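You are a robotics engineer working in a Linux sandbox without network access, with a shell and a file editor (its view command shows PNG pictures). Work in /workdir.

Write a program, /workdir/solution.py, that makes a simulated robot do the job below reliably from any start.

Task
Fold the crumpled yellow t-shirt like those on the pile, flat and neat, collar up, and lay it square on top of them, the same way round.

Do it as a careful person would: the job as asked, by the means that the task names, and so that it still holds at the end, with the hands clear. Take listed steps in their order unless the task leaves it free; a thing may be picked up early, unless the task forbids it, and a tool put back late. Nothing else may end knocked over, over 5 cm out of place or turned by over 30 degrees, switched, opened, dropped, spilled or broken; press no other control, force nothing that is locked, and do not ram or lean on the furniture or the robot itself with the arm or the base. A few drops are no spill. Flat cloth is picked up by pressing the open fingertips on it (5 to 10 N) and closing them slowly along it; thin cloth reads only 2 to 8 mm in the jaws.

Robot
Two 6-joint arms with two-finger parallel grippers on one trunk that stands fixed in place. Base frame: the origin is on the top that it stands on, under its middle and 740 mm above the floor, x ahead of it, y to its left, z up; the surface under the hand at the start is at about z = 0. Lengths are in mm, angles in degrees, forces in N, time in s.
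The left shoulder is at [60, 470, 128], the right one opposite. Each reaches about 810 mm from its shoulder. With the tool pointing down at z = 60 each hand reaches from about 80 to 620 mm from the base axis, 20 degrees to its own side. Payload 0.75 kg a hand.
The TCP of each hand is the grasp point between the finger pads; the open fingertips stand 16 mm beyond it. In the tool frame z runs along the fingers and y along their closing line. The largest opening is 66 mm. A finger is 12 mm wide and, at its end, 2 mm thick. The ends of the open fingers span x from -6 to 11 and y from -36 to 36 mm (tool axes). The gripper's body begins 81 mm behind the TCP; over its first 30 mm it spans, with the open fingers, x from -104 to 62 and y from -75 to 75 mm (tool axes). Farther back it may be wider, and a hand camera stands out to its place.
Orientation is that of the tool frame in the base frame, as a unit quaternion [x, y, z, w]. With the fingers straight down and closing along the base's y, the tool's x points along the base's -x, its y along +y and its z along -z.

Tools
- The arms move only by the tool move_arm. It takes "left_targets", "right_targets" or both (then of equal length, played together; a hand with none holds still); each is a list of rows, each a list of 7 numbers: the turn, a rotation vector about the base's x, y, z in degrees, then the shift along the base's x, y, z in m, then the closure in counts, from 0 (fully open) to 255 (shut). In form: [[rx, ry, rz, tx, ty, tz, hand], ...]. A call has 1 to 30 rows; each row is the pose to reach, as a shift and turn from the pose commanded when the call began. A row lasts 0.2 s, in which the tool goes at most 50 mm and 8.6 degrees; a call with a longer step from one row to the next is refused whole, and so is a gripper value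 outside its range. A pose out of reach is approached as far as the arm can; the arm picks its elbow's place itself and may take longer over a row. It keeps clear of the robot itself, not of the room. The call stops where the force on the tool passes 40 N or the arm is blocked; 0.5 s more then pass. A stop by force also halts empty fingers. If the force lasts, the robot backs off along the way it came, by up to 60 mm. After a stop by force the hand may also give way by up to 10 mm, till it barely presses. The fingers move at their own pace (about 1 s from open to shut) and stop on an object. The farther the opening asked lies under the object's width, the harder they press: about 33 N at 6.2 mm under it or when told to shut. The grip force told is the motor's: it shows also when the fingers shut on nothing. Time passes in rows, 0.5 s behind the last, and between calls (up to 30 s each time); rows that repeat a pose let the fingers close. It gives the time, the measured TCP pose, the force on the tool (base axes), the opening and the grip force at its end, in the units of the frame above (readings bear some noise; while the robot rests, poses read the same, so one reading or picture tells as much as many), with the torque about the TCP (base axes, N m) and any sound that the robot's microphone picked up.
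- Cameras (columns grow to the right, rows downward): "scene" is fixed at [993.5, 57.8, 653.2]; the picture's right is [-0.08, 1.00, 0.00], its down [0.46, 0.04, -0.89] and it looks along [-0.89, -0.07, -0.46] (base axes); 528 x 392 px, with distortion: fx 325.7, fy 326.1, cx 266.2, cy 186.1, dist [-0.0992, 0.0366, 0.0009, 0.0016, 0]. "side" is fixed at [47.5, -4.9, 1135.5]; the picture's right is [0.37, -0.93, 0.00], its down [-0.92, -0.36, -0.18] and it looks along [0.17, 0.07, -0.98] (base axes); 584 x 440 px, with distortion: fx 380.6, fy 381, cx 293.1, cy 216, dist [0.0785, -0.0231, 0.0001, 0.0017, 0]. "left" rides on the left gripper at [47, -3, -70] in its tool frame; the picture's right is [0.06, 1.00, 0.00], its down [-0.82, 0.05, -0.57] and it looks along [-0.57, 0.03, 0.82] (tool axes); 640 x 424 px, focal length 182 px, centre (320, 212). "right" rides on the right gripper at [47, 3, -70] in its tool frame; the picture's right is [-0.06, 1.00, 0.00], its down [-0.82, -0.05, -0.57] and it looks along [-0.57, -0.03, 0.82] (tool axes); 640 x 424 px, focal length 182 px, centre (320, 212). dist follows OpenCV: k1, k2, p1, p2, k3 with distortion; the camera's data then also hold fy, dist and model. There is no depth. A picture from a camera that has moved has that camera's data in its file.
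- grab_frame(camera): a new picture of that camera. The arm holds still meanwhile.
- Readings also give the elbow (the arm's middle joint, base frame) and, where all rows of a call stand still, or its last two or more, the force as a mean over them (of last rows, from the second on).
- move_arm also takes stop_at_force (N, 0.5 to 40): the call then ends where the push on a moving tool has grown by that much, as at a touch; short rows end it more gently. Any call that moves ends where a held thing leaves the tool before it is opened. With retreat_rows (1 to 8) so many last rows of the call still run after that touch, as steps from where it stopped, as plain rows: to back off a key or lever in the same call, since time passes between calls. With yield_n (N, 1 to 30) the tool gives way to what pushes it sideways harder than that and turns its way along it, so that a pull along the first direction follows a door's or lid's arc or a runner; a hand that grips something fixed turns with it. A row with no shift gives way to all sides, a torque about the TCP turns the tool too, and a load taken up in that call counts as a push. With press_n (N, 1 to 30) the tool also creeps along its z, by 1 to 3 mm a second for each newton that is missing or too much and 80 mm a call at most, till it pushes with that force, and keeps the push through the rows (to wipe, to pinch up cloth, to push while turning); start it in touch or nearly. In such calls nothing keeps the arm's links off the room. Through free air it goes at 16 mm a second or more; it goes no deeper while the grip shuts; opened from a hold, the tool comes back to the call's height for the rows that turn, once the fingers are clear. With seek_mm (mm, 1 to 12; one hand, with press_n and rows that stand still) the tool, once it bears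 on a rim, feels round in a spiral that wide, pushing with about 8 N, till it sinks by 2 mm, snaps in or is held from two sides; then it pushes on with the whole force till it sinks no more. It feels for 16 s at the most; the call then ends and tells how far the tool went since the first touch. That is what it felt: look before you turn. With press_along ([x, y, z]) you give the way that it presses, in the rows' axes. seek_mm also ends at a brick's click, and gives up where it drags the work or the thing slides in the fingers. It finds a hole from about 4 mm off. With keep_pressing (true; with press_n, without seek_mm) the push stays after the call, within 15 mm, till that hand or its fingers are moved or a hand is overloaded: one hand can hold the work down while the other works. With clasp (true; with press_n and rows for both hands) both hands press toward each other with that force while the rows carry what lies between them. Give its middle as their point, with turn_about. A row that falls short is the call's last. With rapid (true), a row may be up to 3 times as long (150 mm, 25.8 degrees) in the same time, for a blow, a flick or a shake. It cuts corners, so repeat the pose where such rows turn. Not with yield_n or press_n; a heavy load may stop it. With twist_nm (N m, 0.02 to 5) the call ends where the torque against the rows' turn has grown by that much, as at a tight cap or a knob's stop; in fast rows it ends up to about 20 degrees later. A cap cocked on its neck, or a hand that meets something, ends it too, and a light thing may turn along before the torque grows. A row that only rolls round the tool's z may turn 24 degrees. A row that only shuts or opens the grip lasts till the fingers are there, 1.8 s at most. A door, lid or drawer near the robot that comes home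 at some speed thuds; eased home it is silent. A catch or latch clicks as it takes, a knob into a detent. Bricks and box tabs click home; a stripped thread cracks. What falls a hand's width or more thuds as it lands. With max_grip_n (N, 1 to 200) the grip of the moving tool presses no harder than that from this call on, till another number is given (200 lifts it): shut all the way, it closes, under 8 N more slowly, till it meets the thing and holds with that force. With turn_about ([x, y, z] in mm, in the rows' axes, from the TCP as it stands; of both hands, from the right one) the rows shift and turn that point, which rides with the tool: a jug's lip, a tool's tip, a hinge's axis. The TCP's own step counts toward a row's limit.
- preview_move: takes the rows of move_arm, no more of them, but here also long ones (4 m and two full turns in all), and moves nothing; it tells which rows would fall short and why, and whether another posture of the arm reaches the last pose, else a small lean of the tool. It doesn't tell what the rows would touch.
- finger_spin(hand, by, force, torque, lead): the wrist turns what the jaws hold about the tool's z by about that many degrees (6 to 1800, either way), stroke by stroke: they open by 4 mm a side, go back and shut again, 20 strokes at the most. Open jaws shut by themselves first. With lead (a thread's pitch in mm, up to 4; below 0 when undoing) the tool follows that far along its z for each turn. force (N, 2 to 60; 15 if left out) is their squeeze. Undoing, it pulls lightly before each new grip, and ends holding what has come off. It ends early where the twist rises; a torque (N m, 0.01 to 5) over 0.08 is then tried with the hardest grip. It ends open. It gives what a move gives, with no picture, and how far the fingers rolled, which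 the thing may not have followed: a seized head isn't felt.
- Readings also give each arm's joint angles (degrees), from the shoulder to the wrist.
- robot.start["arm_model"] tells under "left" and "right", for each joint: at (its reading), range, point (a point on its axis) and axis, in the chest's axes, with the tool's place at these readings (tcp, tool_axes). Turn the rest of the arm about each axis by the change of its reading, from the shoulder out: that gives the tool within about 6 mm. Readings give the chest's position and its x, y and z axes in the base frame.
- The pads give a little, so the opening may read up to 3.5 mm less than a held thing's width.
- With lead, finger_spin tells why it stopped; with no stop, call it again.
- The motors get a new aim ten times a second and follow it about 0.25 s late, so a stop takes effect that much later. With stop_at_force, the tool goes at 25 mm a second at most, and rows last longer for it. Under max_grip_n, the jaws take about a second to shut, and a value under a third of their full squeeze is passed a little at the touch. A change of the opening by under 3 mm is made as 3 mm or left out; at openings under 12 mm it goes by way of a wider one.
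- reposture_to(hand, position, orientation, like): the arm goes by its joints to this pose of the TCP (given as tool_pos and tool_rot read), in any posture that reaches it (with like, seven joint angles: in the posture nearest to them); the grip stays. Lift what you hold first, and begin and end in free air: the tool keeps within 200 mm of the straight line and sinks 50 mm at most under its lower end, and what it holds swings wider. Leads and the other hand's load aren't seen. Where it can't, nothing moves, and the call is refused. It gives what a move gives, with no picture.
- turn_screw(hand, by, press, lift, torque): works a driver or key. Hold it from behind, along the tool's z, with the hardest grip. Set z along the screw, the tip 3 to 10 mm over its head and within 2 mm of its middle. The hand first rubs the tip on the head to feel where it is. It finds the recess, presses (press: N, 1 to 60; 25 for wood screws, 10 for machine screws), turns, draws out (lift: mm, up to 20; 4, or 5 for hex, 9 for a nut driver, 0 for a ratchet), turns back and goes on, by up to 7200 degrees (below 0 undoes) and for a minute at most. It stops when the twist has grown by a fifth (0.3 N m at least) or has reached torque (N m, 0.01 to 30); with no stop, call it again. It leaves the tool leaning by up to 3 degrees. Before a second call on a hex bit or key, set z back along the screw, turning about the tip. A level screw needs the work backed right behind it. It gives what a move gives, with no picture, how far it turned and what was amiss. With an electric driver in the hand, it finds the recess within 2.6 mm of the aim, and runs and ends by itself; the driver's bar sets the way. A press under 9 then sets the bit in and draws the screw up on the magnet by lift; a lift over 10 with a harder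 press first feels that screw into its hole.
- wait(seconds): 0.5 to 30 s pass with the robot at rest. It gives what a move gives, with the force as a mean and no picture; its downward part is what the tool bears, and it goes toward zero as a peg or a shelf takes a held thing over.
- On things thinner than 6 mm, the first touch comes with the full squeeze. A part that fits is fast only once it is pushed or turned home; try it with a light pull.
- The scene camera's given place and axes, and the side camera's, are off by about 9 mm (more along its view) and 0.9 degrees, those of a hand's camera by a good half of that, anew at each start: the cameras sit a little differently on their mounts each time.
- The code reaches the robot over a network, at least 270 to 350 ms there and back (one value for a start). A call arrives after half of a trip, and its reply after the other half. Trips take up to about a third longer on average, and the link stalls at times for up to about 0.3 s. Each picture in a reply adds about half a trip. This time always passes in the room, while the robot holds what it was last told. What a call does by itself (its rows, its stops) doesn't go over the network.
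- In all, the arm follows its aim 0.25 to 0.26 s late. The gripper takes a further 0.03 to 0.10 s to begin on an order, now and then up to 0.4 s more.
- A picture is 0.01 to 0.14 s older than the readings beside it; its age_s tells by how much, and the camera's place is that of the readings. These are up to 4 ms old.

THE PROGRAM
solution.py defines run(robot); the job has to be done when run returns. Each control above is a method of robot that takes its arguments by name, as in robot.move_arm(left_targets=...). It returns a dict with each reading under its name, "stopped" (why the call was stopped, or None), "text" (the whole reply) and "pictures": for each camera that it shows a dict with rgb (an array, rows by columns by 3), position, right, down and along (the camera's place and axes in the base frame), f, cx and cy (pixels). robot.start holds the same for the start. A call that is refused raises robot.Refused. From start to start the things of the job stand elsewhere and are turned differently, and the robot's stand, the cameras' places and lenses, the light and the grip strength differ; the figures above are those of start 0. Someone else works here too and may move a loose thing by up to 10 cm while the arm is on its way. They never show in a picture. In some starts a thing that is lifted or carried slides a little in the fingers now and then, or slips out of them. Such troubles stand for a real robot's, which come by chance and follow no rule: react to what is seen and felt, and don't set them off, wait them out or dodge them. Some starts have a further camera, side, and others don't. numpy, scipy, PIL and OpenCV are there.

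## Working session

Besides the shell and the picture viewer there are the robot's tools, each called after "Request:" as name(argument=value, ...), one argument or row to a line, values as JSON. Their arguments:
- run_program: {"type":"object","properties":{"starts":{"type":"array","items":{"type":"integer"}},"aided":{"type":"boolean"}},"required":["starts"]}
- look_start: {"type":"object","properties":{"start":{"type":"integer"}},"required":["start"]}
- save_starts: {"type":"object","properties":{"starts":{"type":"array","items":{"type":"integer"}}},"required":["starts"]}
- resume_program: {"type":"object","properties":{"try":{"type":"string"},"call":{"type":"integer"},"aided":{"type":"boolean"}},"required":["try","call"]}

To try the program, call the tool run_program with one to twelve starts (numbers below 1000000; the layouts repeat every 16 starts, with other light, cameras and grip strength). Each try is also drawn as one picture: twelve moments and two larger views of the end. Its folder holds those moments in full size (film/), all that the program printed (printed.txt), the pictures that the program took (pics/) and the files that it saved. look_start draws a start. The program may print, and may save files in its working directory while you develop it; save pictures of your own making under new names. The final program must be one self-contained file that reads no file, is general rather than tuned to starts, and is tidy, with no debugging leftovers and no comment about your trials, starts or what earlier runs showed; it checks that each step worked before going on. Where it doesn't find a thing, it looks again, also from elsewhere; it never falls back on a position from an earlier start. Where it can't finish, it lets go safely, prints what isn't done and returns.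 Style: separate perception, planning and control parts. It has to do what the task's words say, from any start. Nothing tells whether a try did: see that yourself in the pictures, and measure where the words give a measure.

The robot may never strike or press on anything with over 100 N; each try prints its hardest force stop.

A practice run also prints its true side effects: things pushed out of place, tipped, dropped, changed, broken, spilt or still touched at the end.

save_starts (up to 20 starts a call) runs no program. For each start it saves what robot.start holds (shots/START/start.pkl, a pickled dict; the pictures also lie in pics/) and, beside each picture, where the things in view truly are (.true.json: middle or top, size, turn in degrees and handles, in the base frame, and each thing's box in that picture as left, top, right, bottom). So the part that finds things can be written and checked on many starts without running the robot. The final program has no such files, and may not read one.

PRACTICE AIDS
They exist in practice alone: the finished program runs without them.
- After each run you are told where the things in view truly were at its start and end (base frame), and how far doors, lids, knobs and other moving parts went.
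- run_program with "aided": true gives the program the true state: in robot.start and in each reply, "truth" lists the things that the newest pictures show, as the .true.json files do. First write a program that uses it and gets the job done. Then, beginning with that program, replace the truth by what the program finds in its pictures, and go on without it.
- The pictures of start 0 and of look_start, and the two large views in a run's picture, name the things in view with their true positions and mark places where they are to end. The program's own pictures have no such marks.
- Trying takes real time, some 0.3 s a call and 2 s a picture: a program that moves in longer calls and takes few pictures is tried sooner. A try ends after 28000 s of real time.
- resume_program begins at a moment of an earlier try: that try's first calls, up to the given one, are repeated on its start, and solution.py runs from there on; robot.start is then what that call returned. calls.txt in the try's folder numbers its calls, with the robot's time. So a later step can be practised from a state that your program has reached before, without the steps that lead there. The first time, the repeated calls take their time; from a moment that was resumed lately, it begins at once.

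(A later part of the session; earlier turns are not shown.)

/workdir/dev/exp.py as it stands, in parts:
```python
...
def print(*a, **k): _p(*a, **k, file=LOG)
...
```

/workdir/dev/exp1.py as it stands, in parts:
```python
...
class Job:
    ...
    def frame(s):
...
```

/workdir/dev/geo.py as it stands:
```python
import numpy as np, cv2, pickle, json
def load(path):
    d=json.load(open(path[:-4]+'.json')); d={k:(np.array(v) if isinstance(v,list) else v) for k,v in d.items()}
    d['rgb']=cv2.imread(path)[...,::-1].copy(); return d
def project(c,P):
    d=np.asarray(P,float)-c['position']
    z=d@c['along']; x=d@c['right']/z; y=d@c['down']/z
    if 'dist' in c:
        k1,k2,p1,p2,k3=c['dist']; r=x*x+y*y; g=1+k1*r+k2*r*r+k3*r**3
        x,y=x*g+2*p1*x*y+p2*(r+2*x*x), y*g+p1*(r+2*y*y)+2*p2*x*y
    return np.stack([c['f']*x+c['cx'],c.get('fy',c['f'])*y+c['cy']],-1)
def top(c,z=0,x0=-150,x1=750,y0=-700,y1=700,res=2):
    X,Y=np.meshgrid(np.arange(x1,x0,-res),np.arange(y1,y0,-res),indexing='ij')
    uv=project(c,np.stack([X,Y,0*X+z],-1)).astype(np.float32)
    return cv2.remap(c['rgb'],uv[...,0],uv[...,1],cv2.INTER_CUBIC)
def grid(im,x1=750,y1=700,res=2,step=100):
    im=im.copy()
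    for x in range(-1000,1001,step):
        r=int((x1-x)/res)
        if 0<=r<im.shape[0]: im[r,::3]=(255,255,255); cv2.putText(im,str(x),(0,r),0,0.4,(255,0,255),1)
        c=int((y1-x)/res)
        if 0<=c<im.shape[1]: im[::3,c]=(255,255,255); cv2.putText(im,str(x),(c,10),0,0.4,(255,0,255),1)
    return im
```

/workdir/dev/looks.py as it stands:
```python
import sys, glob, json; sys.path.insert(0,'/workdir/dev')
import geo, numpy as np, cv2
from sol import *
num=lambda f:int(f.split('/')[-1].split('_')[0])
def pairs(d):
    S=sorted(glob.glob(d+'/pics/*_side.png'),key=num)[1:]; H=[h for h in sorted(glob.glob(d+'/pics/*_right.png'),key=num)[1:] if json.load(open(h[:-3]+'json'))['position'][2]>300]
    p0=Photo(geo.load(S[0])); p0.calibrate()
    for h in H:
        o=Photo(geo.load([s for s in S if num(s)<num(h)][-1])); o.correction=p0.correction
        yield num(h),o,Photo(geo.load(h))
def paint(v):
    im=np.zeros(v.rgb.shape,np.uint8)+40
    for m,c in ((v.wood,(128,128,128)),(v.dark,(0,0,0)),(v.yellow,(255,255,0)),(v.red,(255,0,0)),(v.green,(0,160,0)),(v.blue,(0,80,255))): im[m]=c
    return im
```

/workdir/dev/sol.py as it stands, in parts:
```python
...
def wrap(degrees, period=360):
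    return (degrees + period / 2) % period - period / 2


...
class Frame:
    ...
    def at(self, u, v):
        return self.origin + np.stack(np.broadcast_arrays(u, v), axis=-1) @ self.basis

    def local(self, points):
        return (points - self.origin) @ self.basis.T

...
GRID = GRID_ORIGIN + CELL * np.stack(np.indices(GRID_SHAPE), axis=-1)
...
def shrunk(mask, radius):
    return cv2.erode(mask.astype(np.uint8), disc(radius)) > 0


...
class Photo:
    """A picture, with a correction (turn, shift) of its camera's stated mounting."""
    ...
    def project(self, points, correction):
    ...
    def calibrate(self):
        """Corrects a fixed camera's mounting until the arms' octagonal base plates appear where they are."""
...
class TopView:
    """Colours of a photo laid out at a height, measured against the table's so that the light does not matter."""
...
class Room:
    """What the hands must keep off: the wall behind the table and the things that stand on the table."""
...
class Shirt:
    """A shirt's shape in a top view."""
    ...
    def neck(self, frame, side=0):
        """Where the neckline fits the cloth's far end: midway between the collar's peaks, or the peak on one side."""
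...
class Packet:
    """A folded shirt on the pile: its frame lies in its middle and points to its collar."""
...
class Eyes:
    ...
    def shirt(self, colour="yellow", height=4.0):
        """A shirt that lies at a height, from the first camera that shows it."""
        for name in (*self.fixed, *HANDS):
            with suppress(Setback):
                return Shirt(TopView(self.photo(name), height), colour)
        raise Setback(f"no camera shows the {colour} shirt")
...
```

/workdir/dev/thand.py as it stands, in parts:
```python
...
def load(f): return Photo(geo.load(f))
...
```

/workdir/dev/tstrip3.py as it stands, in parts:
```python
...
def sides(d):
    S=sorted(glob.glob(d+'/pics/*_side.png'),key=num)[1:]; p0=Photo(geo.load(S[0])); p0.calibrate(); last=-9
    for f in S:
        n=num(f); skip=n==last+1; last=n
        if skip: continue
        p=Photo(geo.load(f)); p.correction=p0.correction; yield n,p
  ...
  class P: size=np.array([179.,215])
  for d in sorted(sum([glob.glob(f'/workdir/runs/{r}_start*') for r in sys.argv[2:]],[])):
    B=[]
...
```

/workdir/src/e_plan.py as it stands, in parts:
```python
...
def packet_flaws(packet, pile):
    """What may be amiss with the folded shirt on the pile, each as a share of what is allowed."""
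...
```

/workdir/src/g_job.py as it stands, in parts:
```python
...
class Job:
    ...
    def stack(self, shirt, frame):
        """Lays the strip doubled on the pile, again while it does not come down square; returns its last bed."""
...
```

Request:
run_program(
  starts=[300,301,302,303,304,305,306,307,308,309,310,311],
  aided=false,
)

```text
start 300: the program ran to its end; ended at 18 s after 28 calls; force stops 0; side effects: none; picture: runs/029_start300/film.png
truly, at the start (base frame, mm): yellow t-shirt middle [122.0, 145.0, 22.0], its own corners (two of the hem, then the upper outer ends) [[72.0, 121.0, 3.0], [126.0, 151.0, 2.0], [156.0, 83.0, 1.0], [76.0, 259.0, 2.0]], the middle of its top edge [167.0, 181.0, 2.0], 22% lying open; flat washing basket middle [485.0, -390.0, 38.0], turned 0.0 degrees; folded red t-shirt middle [135.0, -251.0, 52.0], turned -90.0 degrees; folded white t-shirt middle [143.0, -245.0, 31.0], turned -89.0 degrees; orange middle [575.0, -170.0, 35.0], turned -90.0 degrees; folded teal t-shirt middle [135.0, -253.0, 10.0], turned -91.0 degrees
truly, at the end (base frame, mm): yellow t-shirt middle [122.0, 145.0, 22.0], its own corners (two of the hem, then the upper outer ends) [[72.0, 121.0, 3.0], [126.0, 151.0, 2.0], [156.0, 83.0, 1.0], [76.0, 259.0, 2.0]], the middle of its top edge [167.0, 181.0, 2.0], 22% lying open; flat washing basket middle [485.0, -390.0, 38.0], turned 0.0 degrees; mug middle [565.0, 590.0, 48.0], turned 110.0 degrees; folded red t-shirt middle [135.0, -251.0, 52.0], turned -90.0 degrees; folded white t-shirt middle [143.0, -245.0, 31.0], turned -89.0 degrees; folded teal t-shirt middle [135.0, -253.0, 10.0], turned -91.0 degrees
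Setback: the right hand cannot reach [ 272. -492.  217.]
Setback: the right hand cannot reach [ 272. -492.  217.]
Setback: the right hand cannot reach [ 272. -492.  217.]
Setback: the right hand cannot reach [ 272. -492.  217.]
Setback: the right hand cannot reach [ 272. -492.  217.]
Setback: the right hand cannot reach [ 272. -492.  217.]
Setback: the right hand cannot reach [ 272. -492.  217.]
Setback: the right hand cannot reach [ 272. -492.  217.]
Setback: the right hand cannot reach [ 272. -492.  217.]
Setback: the right hand cannot reach [ 272. -492.  217.]
Setback: the right hand cannot reach [ 272. -492.  217.]
Setback: the right hand cannot reach [ 272. -492.  217.]
Setback: the right hand cannot reach [ 272. -492.  217.]
Setback: the right hand cannot reach [ 272. -492.  217.]
Setback: the right hand cannot reach [ 272. -492.  217.]
Setback: the right hand cannot reach [ 272. -492.  217.]
Setback: the right hand cannot reach [ 272. -492.  217.]
Setback: the right hand cannot reach [ 272. -492.  217.]
Setback: the right hand cannot reach [ 272. -492.  217.]
Setback: the right hand cannot reach [ 272. -492.  217.]
Setback: the right hand cannot reach [ 272. -492.  217.]
Setback: the right hand cannot reach [ 272. -492.  217.]
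Setback: the right hand cannot reach [ 272. -492.  217.]
Setback: the right hand cannot reach [ 272. -492.  217.]
Not done: the shirt is not folded and stacked; the right hand cannot reach [ 272. -492.  217.]

start 301: the program ran to its end; ended at 445 s after 180 calls; force stops 1, the hardest at 40 N; side effects: none; picture: runs/029_start301/film.png
truly, at the start (base frame, mm): yellow t-shirt middle [133.0, 158.0, 22.0], its own corners (two of the hem, then the upper outer ends) [[86.0, 128.0, 3.0], [136.0, 164.0, 2.0], [174.0, 101.0, 1.0], [74.0, 266.0, 2.0]], the middle of its top edge [174.0, 199.0, 2.0], 22% lying open; flat washing basket middle [485.0, -390.0, 38.0], turned 0.0 degrees; folded red t-shirt middle [135.0, -251.0, 52.0], turned -90.0 degrees; folded white t-shirt middle [143.0, -245.0, 31.0], turned -89.0 degrees; orange middle [575.0, -170.0, 35.0], turned -90.0 degrees; folded teal t-shirt middle [135.0, -253.0, 10.0], turned -91.0 degrees; mug middle [565.0, 590.0, 48.0], turned 110.0 degrees
truly, at the end (base frame, mm): yellow t-shirt middle [137.0, -253.0, 77.0], its own corners (two of the hem, then the upper outer ends) [[238.0, -184.0, 73.0], [215.0, -288.0, 79.0], [194.0, -258.0, 74.0], [177.0, -256.0, 85.0]], the middle of its top edge [251.0, -249.0, 63.0], 29% lying open; flat washing basket middle [485.0, -390.0, 38.0], turned 0.0 degrees; folded red t-shirt middle [135.0, -251.0, 52.0], turned -90.0 degrees; folded white t-shirt middle [143.0, -245.0, 31.0], turned -89.0 degrees; folded teal t-shirt middle [135.0, -253.0, 10.0], turned -91.0 degrees
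Setback: stopped in row 3 (right hand): the force on the tool passed its limit at 40 N (the readings are from after the stop); the commanded pose is now the measured one
Setback: the shirt's edges are off the pile's
The shirt lies folded on the pile.

start 302: the program ran to its end; ended at 595 s after 241 calls; force stops 0; side effects: none; picture: runs/029_start302/film.png
truly, at the start (base frame, mm): yellow t-shirt middle [118.0, 154.0, 22.0], its own corners (two of the hem, then the upper outer ends) [[67.0, 133.0, 3.0], [123.0, 159.0, 2.0], [148.0, 90.0, 1.0], [79.0, 270.0, 2.0]], the middle of its top edge [166.0, 187.0, 2.0], 22% lying open; flat washing basket middle [485.0, -390.0, 38.0], turned 0.0 degrees; folded red t-shirt middle [135.0, -251.0, 52.0], turned -90.0 degrees; folded white t-shirt middle [143.0, -245.0, 31.0], turned -89.0 degrees; orange middle [575.0, -170.0, 35.0], turned -90.0 degrees; folded teal t-shirt middle [135.0, -253.0, 10.0], turned -91.0 degrees; mug middle [565.0, 590.0, 48.0], turned 110.0 degrees
truly, at the end (base frame, mm): yellow t-shirt middle [128.0, -254.0, 76.0], its own corners (two of the hem, then the upper outer ends) [[206.0, -216.0, 71.0], [225.0, -276.0, 73.0], [174.0, -238.0, 76.0], [184.0, -302.0, 78.0]], the middle of its top edge [241.0, -250.0, 64.0], 28% lying open; flat washing basket middle [485.0, -390.0, 38.0], turned 0.0 degrees; mug middle [565.0, 590.0, 48.0], turned 110.0 degrees; folded red t-shirt middle [135.0, -251.0, 52.0], turned -90.0 degrees; folded white t-shirt middle [143.0, -245.0, 31.0], turned -89.0 degrees; folded teal t-shirt middle [135.0, -254.0, 10.0], turned -91.0 degrees
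Setback: the shirt is not square
Setback: a part of the shirt sticks out
The shirt lies folded on the pile.

start 303: the program ran to its end; ended at 161 s after 77 calls; force stops 0; side effects: none; picture: runs/029_start303/film.png
truly, at the start (base frame, mm): yellow t-shirt middle [150.0, 142.0, 22.0], its own corners (two of the hem, then the upper outer ends) [[95.0, 130.0, 3.0], [155.0, 146.0, 2.0], [168.0, 74.0, 1.0], [131.0, 263.0, 2.0]], the middle of its top edge [202.0, 166.0, 2.0], 22% lying open; flat washing basket middle [485.0, -390.0, 38.0], turned 0.0 degrees; folded red t-shirt middle [135.0, -251.0, 52.0], turned -90.0 degrees; folded white t-shirt middle [143.0, -245.0, 31.0], turned -89.0 degrees; orange middle [575.0, -170.0, 35.0], turned -90.0 degrees; folded teal t-shirt middle [135.0, -253.0, 10.0], turned -91.0 degrees; mug middle [565.0, 590.0, 48.0], turned 110.0 degrees
truly, at the end (base frame, mm): yellow t-shirt middle [118.0, -250.0, 77.0], its own corners (two of the hem, then the upper outer ends) [[207.0, -228.0, 70.0], [230.0, -274.0, 67.0], [158.0, -203.0, 82.0], [165.0, -306.0, 79.0]], the middle of its top edge [222.0, -241.0, 64.0], 24% lying open; flat washing basket middle [485.0, -390.0, 38.0], turned 0.0 degrees; mug middle [565.0, 590.0, 48.0], turned 110.0 degrees; folded red t-shirt middle [135.0, -251.0, 52.0], turned -90.0 degrees; folded white t-shirt middle [143.0, -245.0, 31.0], turned -89.0 degrees; folded teal t-shirt middle [135.0, -253.0, 10.0], turned -91.0 degrees
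The shirt lies folded on the pile.

start 304: the program ran to its end; ended at 789 s after 318 calls; force stops 0; side effects: none; picture: runs/029_start304/film.png
truly, at the start (base frame, mm): yellow t-shirt middle [162.0, 74.0, 22.0], its own corners (two of the hem, then the upper outer ends) [[109.0, 58.0, 3.0], [167.0, 79.0, 2.0], [186.0, 8.0, 1.0], [135.0, 194.0, 2.0]], the middle of its top edge [213.0, 102.0, 2.0], 22% lying open; flat washing basket middle [485.0, -390.0, 38.0], turned 0.0 degrees; mug middle [565.0, 590.0, 48.0], turned 110.0 degrees; folded red t-shirt middle [135.0, -251.0, 52.0], turned -90.0 degrees; folded white t-shirt middle [143.0, -245.0, 31.0], turned -89.0 degrees; orange middle [575.0, -170.0, 35.0], turned -90.0 degrees; folded teal t-shirt middle [135.0, -253.0, 10.0], turned -91.0 degrees
truly, at the end (base frame, mm): yellow t-shirt middle [127.0, -253.0, 75.0], its own corners (two of the hem, then the upper outer ends) [[219.0, -221.0, 71.0], [219.0, -276.0, 77.0], [187.0, -217.0, 72.0], [192.0, -298.0, 77.0]], the middle of its top edge [233.0, -249.0, 64.0], 27% lying open; flat washing basket middle [485.0, -390.0, 38.0], turned 0.0 degrees; mug middle [565.0, 590.0, 48.0], turned 110.0 degrees; folded red t-shirt middle [135.0, -251.0, 52.0], turned -90.0 degrees; folded white t-shirt middle [143.0, -245.0, 31.0], turned -89.0 degrees; folded teal t-shirt middle [135.0, -253.0, 10.0], turned -91.0 degrees
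Setback: the shirt's hem does not show
Setback: the shirt's edges are off the pile's
Setback: the right hand did not catch the strip with its flap
Setback: a part of the shirt sticks out
The shirt lies folded on the pile.

start 305: the program ran to its end; ended at 916 s after 372 calls; force stops 0; side effects: none; picture: runs/029_start305/film.png
truly, at the start (base frame, mm): yellow t-shirt middle [198.0, 61.0, 22.0], its own corners (two of the hem, then the upper outer ends) [[147.0, 39.0, 3.0], [203.0, 66.0, 2.0], [229.0, -2.0, 1.0], [158.0, 177.0, 2.0]], the middle of its top edge [245.0, 94.0, 2.0], 22% lying open; flat washing basket middle [485.0, -390.0, 38.0], turned 0.0 degrees; mug middle [565.0, 590.0, 48.0], turned 110.0 degrees; folded red t-shirt middle [135.0, -251.0, 52.0], turned -90.0 degrees; folded white t-shirt middle [143.0, -245.0, 31.0], turned -89.0 degrees; orange middle [575.0, -170.0, 35.0], turned -90.0 degrees; folded teal t-shirt middle [135.0, -253.0, 10.0], turned -91.0 degrees
truly, at the end (base frame, mm): yellow t-shirt middle [125.0, -250.0, 79.0], its own corners (two of the hem, then the upper outer ends) [[187.0, -219.0, 91.0], [211.0, -273.0, 72.0], [186.0, -237.0, 69.0], [177.0, -289.0, 89.0]], the middle of its top edge [238.0, -245.0, 65.0], 28% lying open; flat washing basket middle [485.0, -390.0, 38.0], turned 0.0 degrees; mug middle [565.0, 590.0, 48.0], turned 110.0 degrees; folded red t-shirt middle [135.0, -251.0, 52.0], turned -90.0 degrees; folded white t-shirt middle [143.0, -245.0, 31.0], turned -89.0 degrees; folded teal t-shirt middle [135.0, -254.0, 10.0], turned -91.0 degrees
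Setback: the shirt's hem does not show
Setback: the collar is not in the middle
Setback: the collar is not in the middle
Setback: the shirt's hem does not show
Setback: the right hand cannot reach [553.  19. 465.]
Setback: the shirt's hem does not show
Setback: the strip is not as wide as it should be
The shirt lies folded on the pile.

start 306: the program ran to its end; ended at 159 s after 78 calls; force stops 0; side effects: none; picture: runs/029_start306/film.png
truly, at the start (base frame, mm): yellow t-shirt middle [161.0, 77.0, 22.0], its own corners (two of the hem, then the upper outer ends) [[105.0, 74.0, 3.0], [167.0, 81.0, 2.0], [168.0, 7.0, 1.0], [162.0, 200.0, 2.0]], the middle of its top edge [216.0, 93.0, 2.0], 22% lying open; flat washing basket middle [485.0, -390.0, 38.0], turned 0.0 degrees; mug middle [565.0, 590.0, 48.0], turned 110.0 degrees; folded red t-shirt middle [135.0, -251.0, 52.0], turned -90.0 degrees; folded white t-shirt middle [143.0, -245.0, 31.0], turned -89.0 degrees; orange middle [575.0, -170.0, 35.0], turned -90.0 degrees; folded teal t-shirt middle [135.0, -253.0, 10.0], turned -91.0 degrees
truly, at the end (base frame, mm): yellow t-shirt middle [120.0, -243.0, 77.0], its own corners (two of the hem, then the upper outer ends) [[181.0, -218.0, 81.0], [229.0, -273.0, 64.0], [143.0, -217.0, 88.0], [188.0, -258.0, 82.0]], the middle of its top edge [227.0, -265.0, 64.0], 28% lying open; flat washing basket middle [485.0, -390.0, 38.0], turned 0.0 degrees; mug middle [565.0, 590.0, 48.0], turned 110.0 degrees; folded red t-shirt middle [135.0, -251.0, 52.0], turned -90.0 degrees; folded white t-shirt middle [143.0, -245.0, 31.0], turned -89.0 degrees; folded teal t-shirt middle [135.0, -254.0, 10.0], turned -91.0 degrees
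The shirt lies folded on the pile.

start 307: the program ran to its end; ended at 153 s after 76 calls; force stops 0; side effects: none; picture: runs/029_start307/film.png
truly, at the start (base frame, mm): yellow t-shirt middle [145.0, 144.0, 22.0], its own corners (two of the hem, then the upper outer ends) [[89.0, 143.0, 3.0], [151.0, 148.0, 2.0], [150.0, 74.0, 1.0], [150.0, 267.0, 2.0]], the middle of its top edge [201.0, 158.0, 2.0], 22% lying open; flat washing basket middle [485.0, -390.0, 38.0], turned 0.0 degrees; folded red t-shirt middle [135.0, -251.0, 52.0], turned -90.0 degrees; folded white t-shirt middle [143.0, -245.0, 31.0], turned -89.0 degrees; orange middle [575.0, -170.0, 35.0], turned -90.0 degrees; folded teal t-shirt middle [135.0, -253.0, 10.0], turned -91.0 degrees
truly, at the end (base frame, mm): yellow t-shirt middle [128.0, -252.0, 76.0], its own corners (two of the hem, then the upper outer ends) [[234.0, -170.0, 74.0], [229.0, -305.0, 67.0], [181.0, -200.0, 75.0], [187.0, -291.0, 81.0]], the middle of its top edge [238.0, -260.0, 64.0], 28% lying open; flat washing basket middle [485.0, -390.0, 38.0], turned 0.0 degrees; mug middle [565.0, 590.0, 48.0], turned 110.0 degrees; folded red t-shirt middle [135.0, -251.0, 52.0], turned -90.0 degrees; folded white t-shirt middle [143.0, -245.0, 31.0], turned -89.0 degrees; folded teal t-shirt middle [135.0, -254.0, 10.0], turned -91.0 degrees
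The shirt lies folded on the pile.

start 308: the program ran to its end; ended at 245 s after 112 calls; force stops 1, the hardest at 40 N; side effects: none; picture: runs/029_start308/film.png
truly, at the start (base frame, mm): yellow t-shirt middle [217.0, 75.0, 22.0], its own corners (two of the hem, then the upper outer ends) [[162.0, 74.0, 3.0], [224.0, 79.0, 2.0], [223.0, 5.0, 1.0], [224.0, 198.0, 2.0]], the middle of its top edge [274.0, 89.0, 2.0], 22% lying open; folded red t-shirt middle [135.0, -251.0, 52.0], turned -90.0 degrees; folded white t-shirt middle [143.0, -245.0, 31.0], turned -89.0 degrees; mug middle [565.0, 590.0, 48.0], turned 110.0 degrees; folded teal t-shirt middle [135.0, -253.0, 10.0], turned -91.0 degrees; orange middle [575.0, -170.0, 35.0], turned -90.0 degrees
truly, at the end (base frame, mm): yellow t-shirt middle [126.0, -247.0, 77.0], its own corners (two of the hem, then the upper outer ends) [[222.0, -166.0, 68.0], [205.0, -274.0, 67.0], [173.0, -210.0, 72.0], [188.0, -257.0, 84.0]], the middle of its top edge [239.0, -244.0, 64.0], 29% lying open; flat washing basket middle [485.0, -390.0, 38.0], turned 0.0 degrees; mug middle [565.0, 590.0, 48.0], turned 110.0 degrees; folded red t-shirt middle [135.0, -251.0, 52.0], turned -90.0 degrees; folded white t-shirt middle [143.0, -245.0, 31.0], turned -89.0 degrees; folded teal t-shirt middle [135.0, -254.0, 10.0], turned -91.0 degrees
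Setback: stopped in row 4 (right hand): the force on the tool passed its limit at 40 N (the readings are from after the stop); the commanded pose is now the measured one
The shirt lies folded on the pile.

start 309: the program ran to its end; ended at 664 s after 266 calls; force stops 0; side effects: none; picture: runs/029_start309/film.png
truly, at the start (base frame, mm): yellow t-shirt middle [184.0, 84.0, 22.0], its own corners (two of the hem, then the upper outer ends) [[137.0, 54.0, 3.0], [187.0, 90.0, 2.0], [225.0, 27.0, 1.0], [125.0, 192.0, 2.0]], the middle of its top edge [225.0, 125.0, 2.0], 22% lying open; flat washing basket middle [485.0, -390.0, 38.0], turned 0.0 degrees; folded red t-shirt middle [135.0, -251.0, 52.0], turned -90.0 degrees; mug middle [565.0, 590.0, 48.0], turned 110.0 degrees; folded white t-shirt middle [143.0, -245.0, 31.0], turned -89.0 degrees; orange middle [575.0, -170.0, 35.0], turned -90.0 degrees; folded teal t-shirt middle [135.0, -253.0, 10.0], turned -91.0 degrees
truly, at the end (base frame, mm): yellow t-shirt middle [117.0, -254.0, 78.0], its own corners (two of the hem, then the upper outer ends) [[216.0, -158.0, 75.0], [196.0, -276.0, 70.0], [194.0, -212.0, 77.0], [159.0, -285.0, 87.0]], the middle of its top edge [236.0, -247.0, 64.0], 28% lying open; flat washing basket middle [485.0, -390.0, 38.0], turned 0.0 degrees; mug middle [565.0, 590.0, 48.0], turned 110.0 degrees; folded red t-shirt middle [135.0, -251.0, 52.0], turned -90.0 degrees; folded white t-shirt middle [143.0, -245.0, 31.0], turned -89.0 degrees; folded teal t-shirt middle [135.0, -253.0, 10.0], turned -91.0 degrees
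Setback: the strip's sides are not straight
Setback: the shirt is not smooth
Setback: the shirt is not smooth
The shirt lies folded on the pile.

start 310: the program ran to its end; ended at 149 s after 77 calls; force stops 0; side effects: none; picture: runs/029_start310/film.png
truly, at the start (base frame, mm): yellow t-shirt middle [166.0, 82.0, 22.0], its own corners (two of the hem, then the upper outer ends) [[111.0, 82.0, 3.0], [172.0, 86.0, 2.0], [171.0, 12.0, 1.0], [174.0, 205.0, 2.0]], the middle of its top edge [223.0, 95.0, 2.0], 22% lying open; flat washing basket middle [485.0, -390.0, 38.0], turned 0.0 degrees; folded red t-shirt middle [135.0, -251.0, 52.0], turned -90.0 degrees; folded white t-shirt middle [143.0, -245.0, 31.0], turned -89.0 degrees; orange middle [575.0, -170.0, 35.0], turned -90.0 degrees; mug middle [565.0, 590.0, 48.0], turned 110.0 degrees; folded teal t-shirt middle [135.0, -253.0, 10.0], turned -91.0 degrees
truly, at the end (base frame, mm): yellow t-shirt middle [126.0, -248.0, 77.0], its own corners (two of the hem, then the upper outer ends) [[225.0, -209.0, 67.0], [225.0, -263.0, 68.0], [169.0, -201.0, 75.0], [169.0, -294.0, 78.0]], the middle of its top edge [232.0, -263.0, 66.0], 25% lying open; flat washing basket middle [485.0, -390.0, 38.0], turned 0.0 degrees; mug middle [565.0, 590.0, 48.0], turned 110.0 degrees; folded red t-shirt middle [135.0, -251.0, 52.0], turned -90.0 degrees; folded white t-shirt middle [143.0, -245.0, 31.0], turned -89.0 degrees; folded teal t-shirt middle [135.0, -253.0, 10.0], turned -91.0 degrees
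The shirt lies folded on the pile.

start 311: the program ran to its end; ended at 338 s after 147 calls; force stops 0; side effects: none; picture: runs/029_start311/film.png
truly, at the start (base frame, mm): yellow t-shirt middle [106.0, 149.0, 22.0], its own corners (two of the hem, then the upper outer ends) [[52.0, 139.0, 3.0], [112.0, 153.0, 2.0], [123.0, 81.0, 1.0], [92.0, 271.0, 2.0]], the middle of its top edge [159.0, 171.0, 2.0], 22% lying open; flat washing basket middle [485.0, -390.0, 38.0], turned 0.0 degrees; folded red t-shirt middle [135.0, -251.0, 52.0], turned -90.0 degrees; folded white t-shirt middle [143.0, -245.0, 31.0], turned -89.0 degrees; orange middle [575.0, -170.0, 35.0], turned -90.0 degrees; folded teal t-shirt middle [135.0, -253.0, 10.0], turned -91.0 degrees; mug middle [565.0, 590.0, 48.0], turned 110.0 degrees
truly, at the end (base frame, mm): yellow t-shirt middle [129.0, -250.0, 75.0], its own corners (two of the hem, then the upper outer ends) [[221.0, -214.0, 72.0], [226.0, -274.0, 71.0], [184.0, -213.0, 73.0], [197.0, -266.0, 80.0]], the middle of its top edge [242.0, -254.0, 64.0], 28% lying open; flat washing basket middle [485.0, -390.0, 38.0], turned 0.0 degrees; mug middle [565.0, 590.0, 48.0], turned 110.0 degrees; folded red t-shirt middle [135.0, -251.0, 52.0], turned -90.0 degrees; folded white t-shirt middle [143.0, -245.0, 31.0], turned -89.0 degrees; folded teal t-shirt middle [135.0, -253.0, 10.0], turned -91.0 degrees
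Setback: the shirt is not the pile's size
The shirt lies folded on the pile.
```

```bash
cd /workdir; rm -f view/*.png; cat dev/sides.py; ls runs/029_start300/pics runs/029_start301/film; cat runs/029_start300/calls.txt | head -8 | cut -c1-200
```

```text
"""sides.py out cols scale run:start:first:last  -> top views of the side camera's pictures, with masks"""
import sys, glob; sys.path.insert(0,'/workdir/dev')
import geo, numpy as np, cv2
from sol import *
ims=[]; sc=float(sys.argv[3])
for a in sys.argv[4:]:
    r,s,lo,hi=a.split(':'); S=sorted(glob.glob(f'/workdir/runs/{r}_start{s}/pics/*_side.png'),key=lambda f:int(f.split('/')[-1].split('_')[0]))[1:]
    p0=Photo(geo.load(S[0])); p0.calibrate(); last=-9
    for f in S:
        n=int(f.split('/')[-1].split('_')[0]); skip=n==last+1; last=n
        if not int(lo)<=n<=int(hi) or skip: continue
        p=Photo(geo.load(f)); p.correction=p0.correction; v=TopView(p,4.); im=v.rgb.astype(np.uint8)
        m=v.garment('yellow'); im[m&~shrunk(m,2)]=(255,0,255)
        im=cv2.resize(np.ascontiguousarray(im[::-1,::-1][10:350,20:520]),None,fx=sc,fy=sc,interpolation=cv2.INTER_AREA); cv2.putText(im,f'{s}:{n}',(3,12),0,.45,(0,0,255),1); ims.append(im)
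cols=int(sys.argv[2]); ims+=[0*ims[0]]*(-len(ims)%cols)
cv2.imwrite(sys.argv[1],np.vstack([np.hstack(ims[i:i+cols]) for i in range(0,len(ims),cols)])[...,::-1])
runs/029_start300/pics:
000_left.json
000_left.png
000_right.json
000_right.png
000_scene.json
000_scene.png
000_side.json
000_side.png
002_side.json
002_side.png
003_left.json
003_left.png
004_right.json
004_right.png
005_side.json
005_side.png
006_side.json
006_side.png
007_side.json
007_side.png
008_side.json
008_side.png
010_side.json
010_side.png
011_side.json
011_side.png
012_side.json
012_side.png
013_side.json
013_side.png
014_side.json
014_side.png
015_side.json
015_side.png
016_side.json
016_side.png
017_side.json
017_side.png
018_side.json
018_side.png
020_side.json
020_side.png
021_side.json
021_side.png
022_side.json
022_side.png
023_side.json
023_side.png
024_side.json
024_side.png
025_side.json
025_side.png
026_side.json
026_side.png
027_side.json
027_side.png
028_side.json
028_side.png
030_side.json
030_side.png
031_side.json
031_side.png

runs/029_start301/film:
00_0s.png
01_21s.png
02_44s.png
03_78s.png
04_103s.png
05_139s.png
06_167s.png
07_210s.png
08_248s.png
09_310s.png
10_367s.png
11_445s.png
1 1.6 s move_arm
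2 1.9 s grab_frame
3 2.6 s grab_frame
4 3.2 s grab_frame
5 3.7 s grab_frame
6 4.3 s grab_frame
7 4.9 s grab_frame
8 5.5 s grab_frame
```

View /workdir/runs/029_start300/film.png

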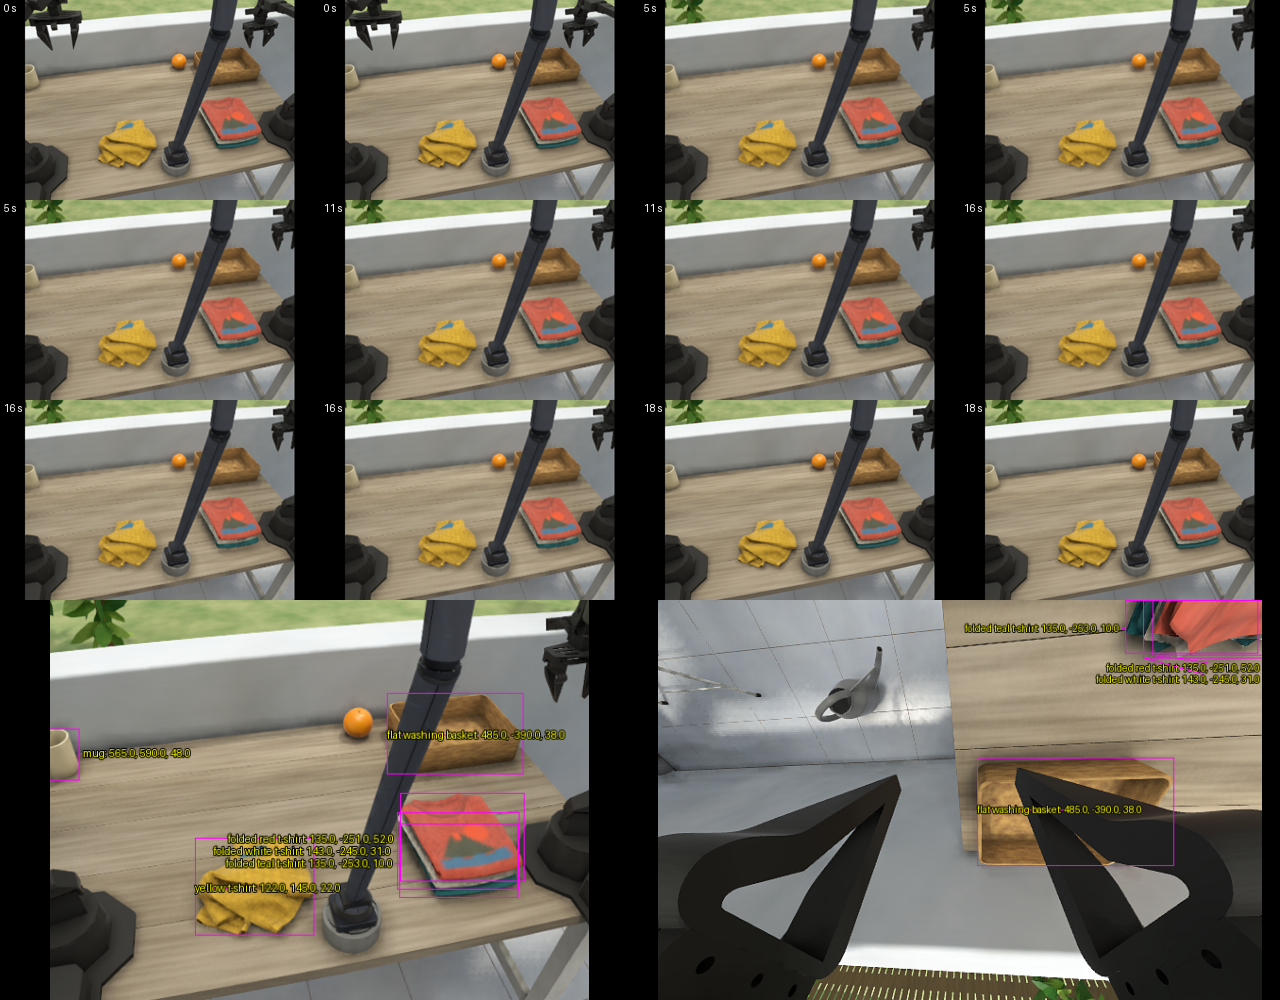

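```bash
cd /workdir; cat > dev/troom.py <<'EOF'
import sys; sys.path.insert(0,'/workdir/dev')
from looks import *
p=Photo(geo.load(sys.argv[1])); p.calibrate(); print(p.correction)
v=TopView(p,4.); r=Room(v); im=v.rgb.astype(np.uint8)
for d,h in r.obstacles:
    m=d==0; im[m&~shrunk(m,4)]=(255,0,255); print(h,GRID[m].min(0),GRID[m].max(0))
cv2.imwrite('view/a.png',np.vstack([im[::-1,::-1],paint(v)[::-1,::-1]])[...,::-1])
EOF
python3 dev/troom.py runs/029_start300/pics/002_side.png
cat > dev/ends.py <<'EOF'
"""ends.py out run -> the last side picture of each try, laid out at the packet's height, with the pile's true outline"""
import sys; sys.path.insert(0,'/workdir/dev')
from tstrip3 import *
tiles=[]
for d in sorted(sum([glob.glob(f'/workdir/runs/{r}_start*') for r in sys.argv[2:]],[])):
    L=list(sides(d)); p=L[-1][1]
    xs=np.arange(290,-20,-1.); ys=np.arange(-110,-390,-1.); G=np.stack(np.meshgrid(xs,ys,indexing='ij'),-1)
    px=p.project(np.dstack([G,np.full(G.shape[:2],74.)]),p.correction).astype(np.float32)
    im=cv2.remap(p.data['rgb'],px[...,0],px[...,1],cv2.INTER_CUBIC)
    im=cv2.resize(im,None,fx=1.3,fy=1.3,interpolation=cv2.INTER_CUBIC)
    try:
        pile=Packet(Shirt(TopView(L[0][1],54.),'red'),64); s=pile.size/2
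        q=pile.frame.at(np.array([-1,1,1,-1])*s[0],np.array([-1,-1,1,1])*s[1]); q=(np.c_[-110-q[:,1],290-q[:,0]]*1.3).astype(np.int32); cv2.polylines(im,[q],True,(0,255,255),1)
        k=Packet(Shirt(TopView(p,74.),'yellow'),84); f=packet_flaws(k,pile)
        print(d[-8:],pile.size,k.size,pile.frame.local(k.frame.origin),'turn %.0f fill %.2f neck %.0f'%(wrap(k.frame.axis-pile.frame.axis),k.fill,k.shirt.neck(k.frame)[0]),' '.join('%.2f'%v for v in f.values()))
    except Setback as e: print(d[-8:],e)
    cv2.putText(im,d.split('start')[-1],(3,14),0,.5,(0,0,255),1); tiles.append(im)
tiles+=[0*tiles[0]]*(-len(tiles)%4)
cv2.imwrite(sys.argv[1],np.vstack([np.hstack(tiles[i:i+4]) for i in range(0,len(tiles),4)])[...,::-1])
EOF
python3 dev/ends.py view/b.png 029
```

```text
[ 0.06822571 -0.0166991  -0.49510148  0.04926681  0.32048367  1.56808168]
240.0 [ -98. -620.] [658. 678.]
start300 the collar does not show at the shirt's far end
start301 [178. 216.] [198. 230.] [-1. 13.] turn 5 fill 0.92 neck -6 0.62 0.83 0.42 0.70 0.31 0.09 0.29 0.35
start302 [179. 217.] [191. 226.] [-4.  3.] turn 0 fill 0.93 neck 4 0.17 0.43 0.00 0.04 0.14 0.01 0.34 0.24
start303 [180. 219.] [176. 222.] [  1. -10.] turn 4 fill 0.90 neck 4 0.70 0.76 0.50 0.50 0.44 0.45 0.29 0.24
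start304 [179. 218.] [194. 226.] [-2. -1.] turn -1 fill 0.89 neck 2 0.30 0.52 0.00 0.10 0.64 0.25 0.32 0.12
start305 [179. 217.] [190. 227.] [-1.  1.] turn 0 fill 0.94 neck 8 0.09 0.31 0.00 0.05 0.02 -0.02 0.32 0.47
start306 [179. 218.] [196. 221.] [ 4. -6.] turn -2 fill 0.92 neck -12 0.44 0.58 0.24 0.25 0.29 0.44 0.52 0.71
start307 [180. 218.] [204. 224.] [-0.  2.] turn -2 fill 0.90 neck -4 0.87 0.81 0.19 0.22 0.59 0.03 0.37 0.24
start308 [179. 216.] [204. 229.] [5. 3.] turn -2 fill 0.86 neck 6 0.91 1.26 0.30 0.25 0.94 0.48 1.16 0.35
start309 [179. 217.] [201. 230.] [-2. -4.] turn 1 fill 0.86 neck 2 0.70 0.60 0.00 0.19 0.97 0.59 0.41 0.12
start310 [179. 217.] [174. 223.] [ 3. -2.] turn -2 fill 0.94 neck -4 0.77 0.46 0.42 0.30 0.06 -0.21 0.35 0.24
start311 [179. 216.] [201. 227.] [0. 2.] turn 0 fill 0.88 neck -6 0.70 0.66 0.00 0.06 0.74 -0.24 0.39 0.35
```

View /workdir/view/a.png

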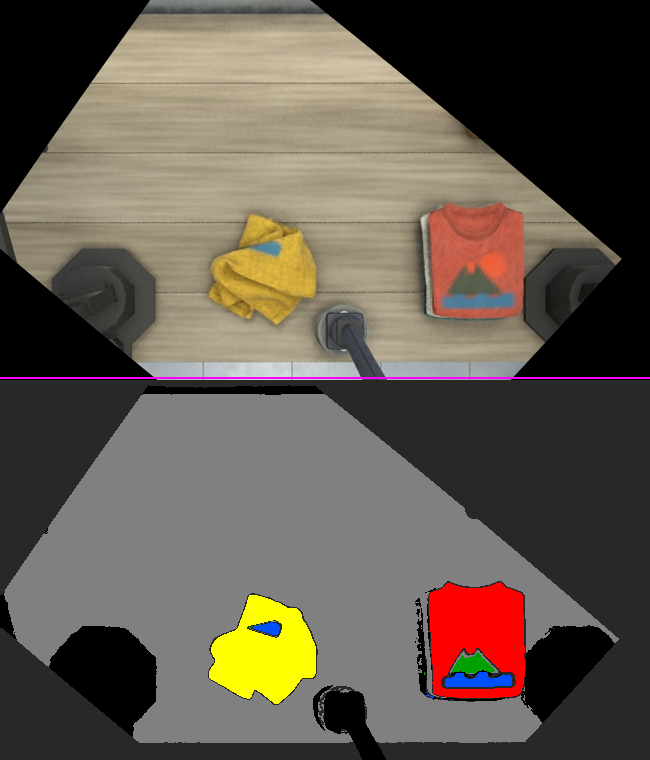

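View /workdir/view/b.png

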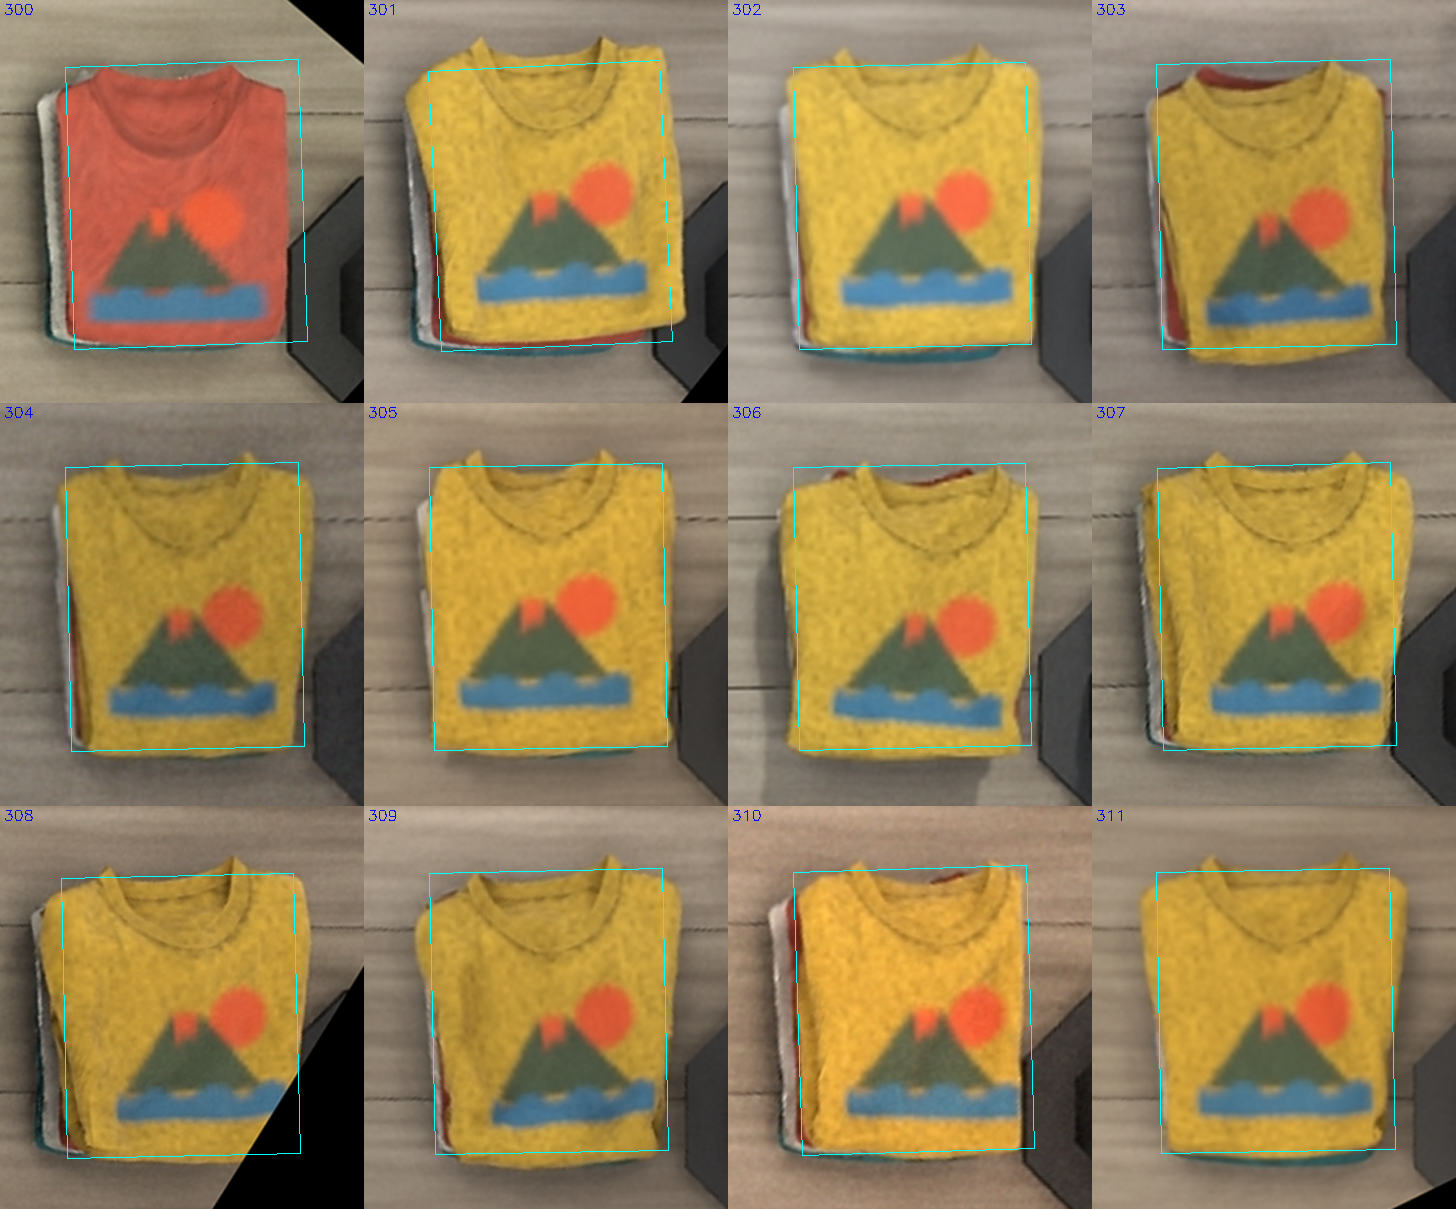

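```bash
cd /workdir; ls runs/029_start308 runs/029_start308/film; cat shots/267/pics/000_side.true.json | python3 -m json.tool | tr -d ' \n' | head -c 2500; echo; ls runs/028_start111 | head -20; find runs/028_start111 -name '*true*' | head -3; tail -5 runs/028_start111/printed.txt | cut -c1-300; cat runs/029_start308/calls.txt | tail -3
```

```text
runs/029_start308:
calls.txt
film
film.png
pics
printed.txt
solution.py

runs/029_start308/film:
00_0s.png
01_16s.png
02_27s.png
03_53s.png
04_72s.png
05_95s.png
06_107s.png
07_131s.png
08_158s.png
09_190s.png
10_212s.png
11_245s.png
{"time_s":0.0,"things":[{"name":"yellowt-shirt","centre":[204.0,130.0,22.0],"corners":[[313.0,148.0,11.0],[162.0,252.0,5.0],[92.0,126.0,15.0],[196.0,35.0,17.0]],"top_z":65.0,"own_corners":[[151.0,112.0,3.0],[208.0,135.0,2.0],[229.0,64.0,1.0],[173.0,249.0,2.0]],"lies_open":0.22,"neck":[253.0,159.0,2.0],"box":[130,177,229,274]},{"name":"flatwashingbasket","centre":[485.0,-390.0,38.0],"size":[210.0,280.0,75.0],"yaw":0.0,"tilt":0,"foot_top_z":[0.0,75.0],"box":[372,104,523,229]},{"name":"foldedredt-shirt","centre":[135.0,-251.0,52.0],"size":[189.0,229.0,21.0],"yaw":-90.0,"tilt":0,"foot_top_z":[42.0,62.0],"box":[296,244,398,363]},{"name":"foldedwhitet-shirt","centre":[143.0,-245.0,31.0],"size":[189.0,229.0,21.0],"yaw":-89.0,"tilt":0,"foot_top_z":[18.0,43.0],"box":[293,245,377,345]},{"name":"orange","centre":[575.0,-170.0,35.0],"size":[76.0,76.0,70.0],"yaw":-90.0,"tilt":1,"foot_top_z":[0.0,70.0],"box":[342,90,376,125]},{"name":"foldedtealt-shirt","centre":[135.0,-253.0,10.0],"size":[189.0,229.0,21.0],"yaw":-91.0,"tilt":0,"foot_top_z":[-2.0,22.0],"box":[294,339,368,365]},{"name":"mug","centre":[565.0,590.0,48.0],"size":[116.0,78.0,95.0],"yaw":110.0,"tilt":0,"foot_top_z":[0.0,95.0],"handles":[[547.0,640.0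,56.0]],"box":[18,-5,80,50]}]}
calls.txt
film
film.png
log.txt
pics
printed.txt
solution.py
v002_carry_out.png
v003_fold_and_stack.png
v022_packet.png
v023_shirt_off_pile.png
v028_shirt_in_hand.png
v033_shirt_in_hand.png
v041_laid_shirt.png
v048_laid_shirt.png
v055_laid_shirt.png
v056_packet.png
v071_stack.png
v074_packet.png
v074_pile.png
The shirt lies folded on the pile.
110 242.2 s move_arm
111 242.6 s grab_frame
112 244.6 s move_arm
```

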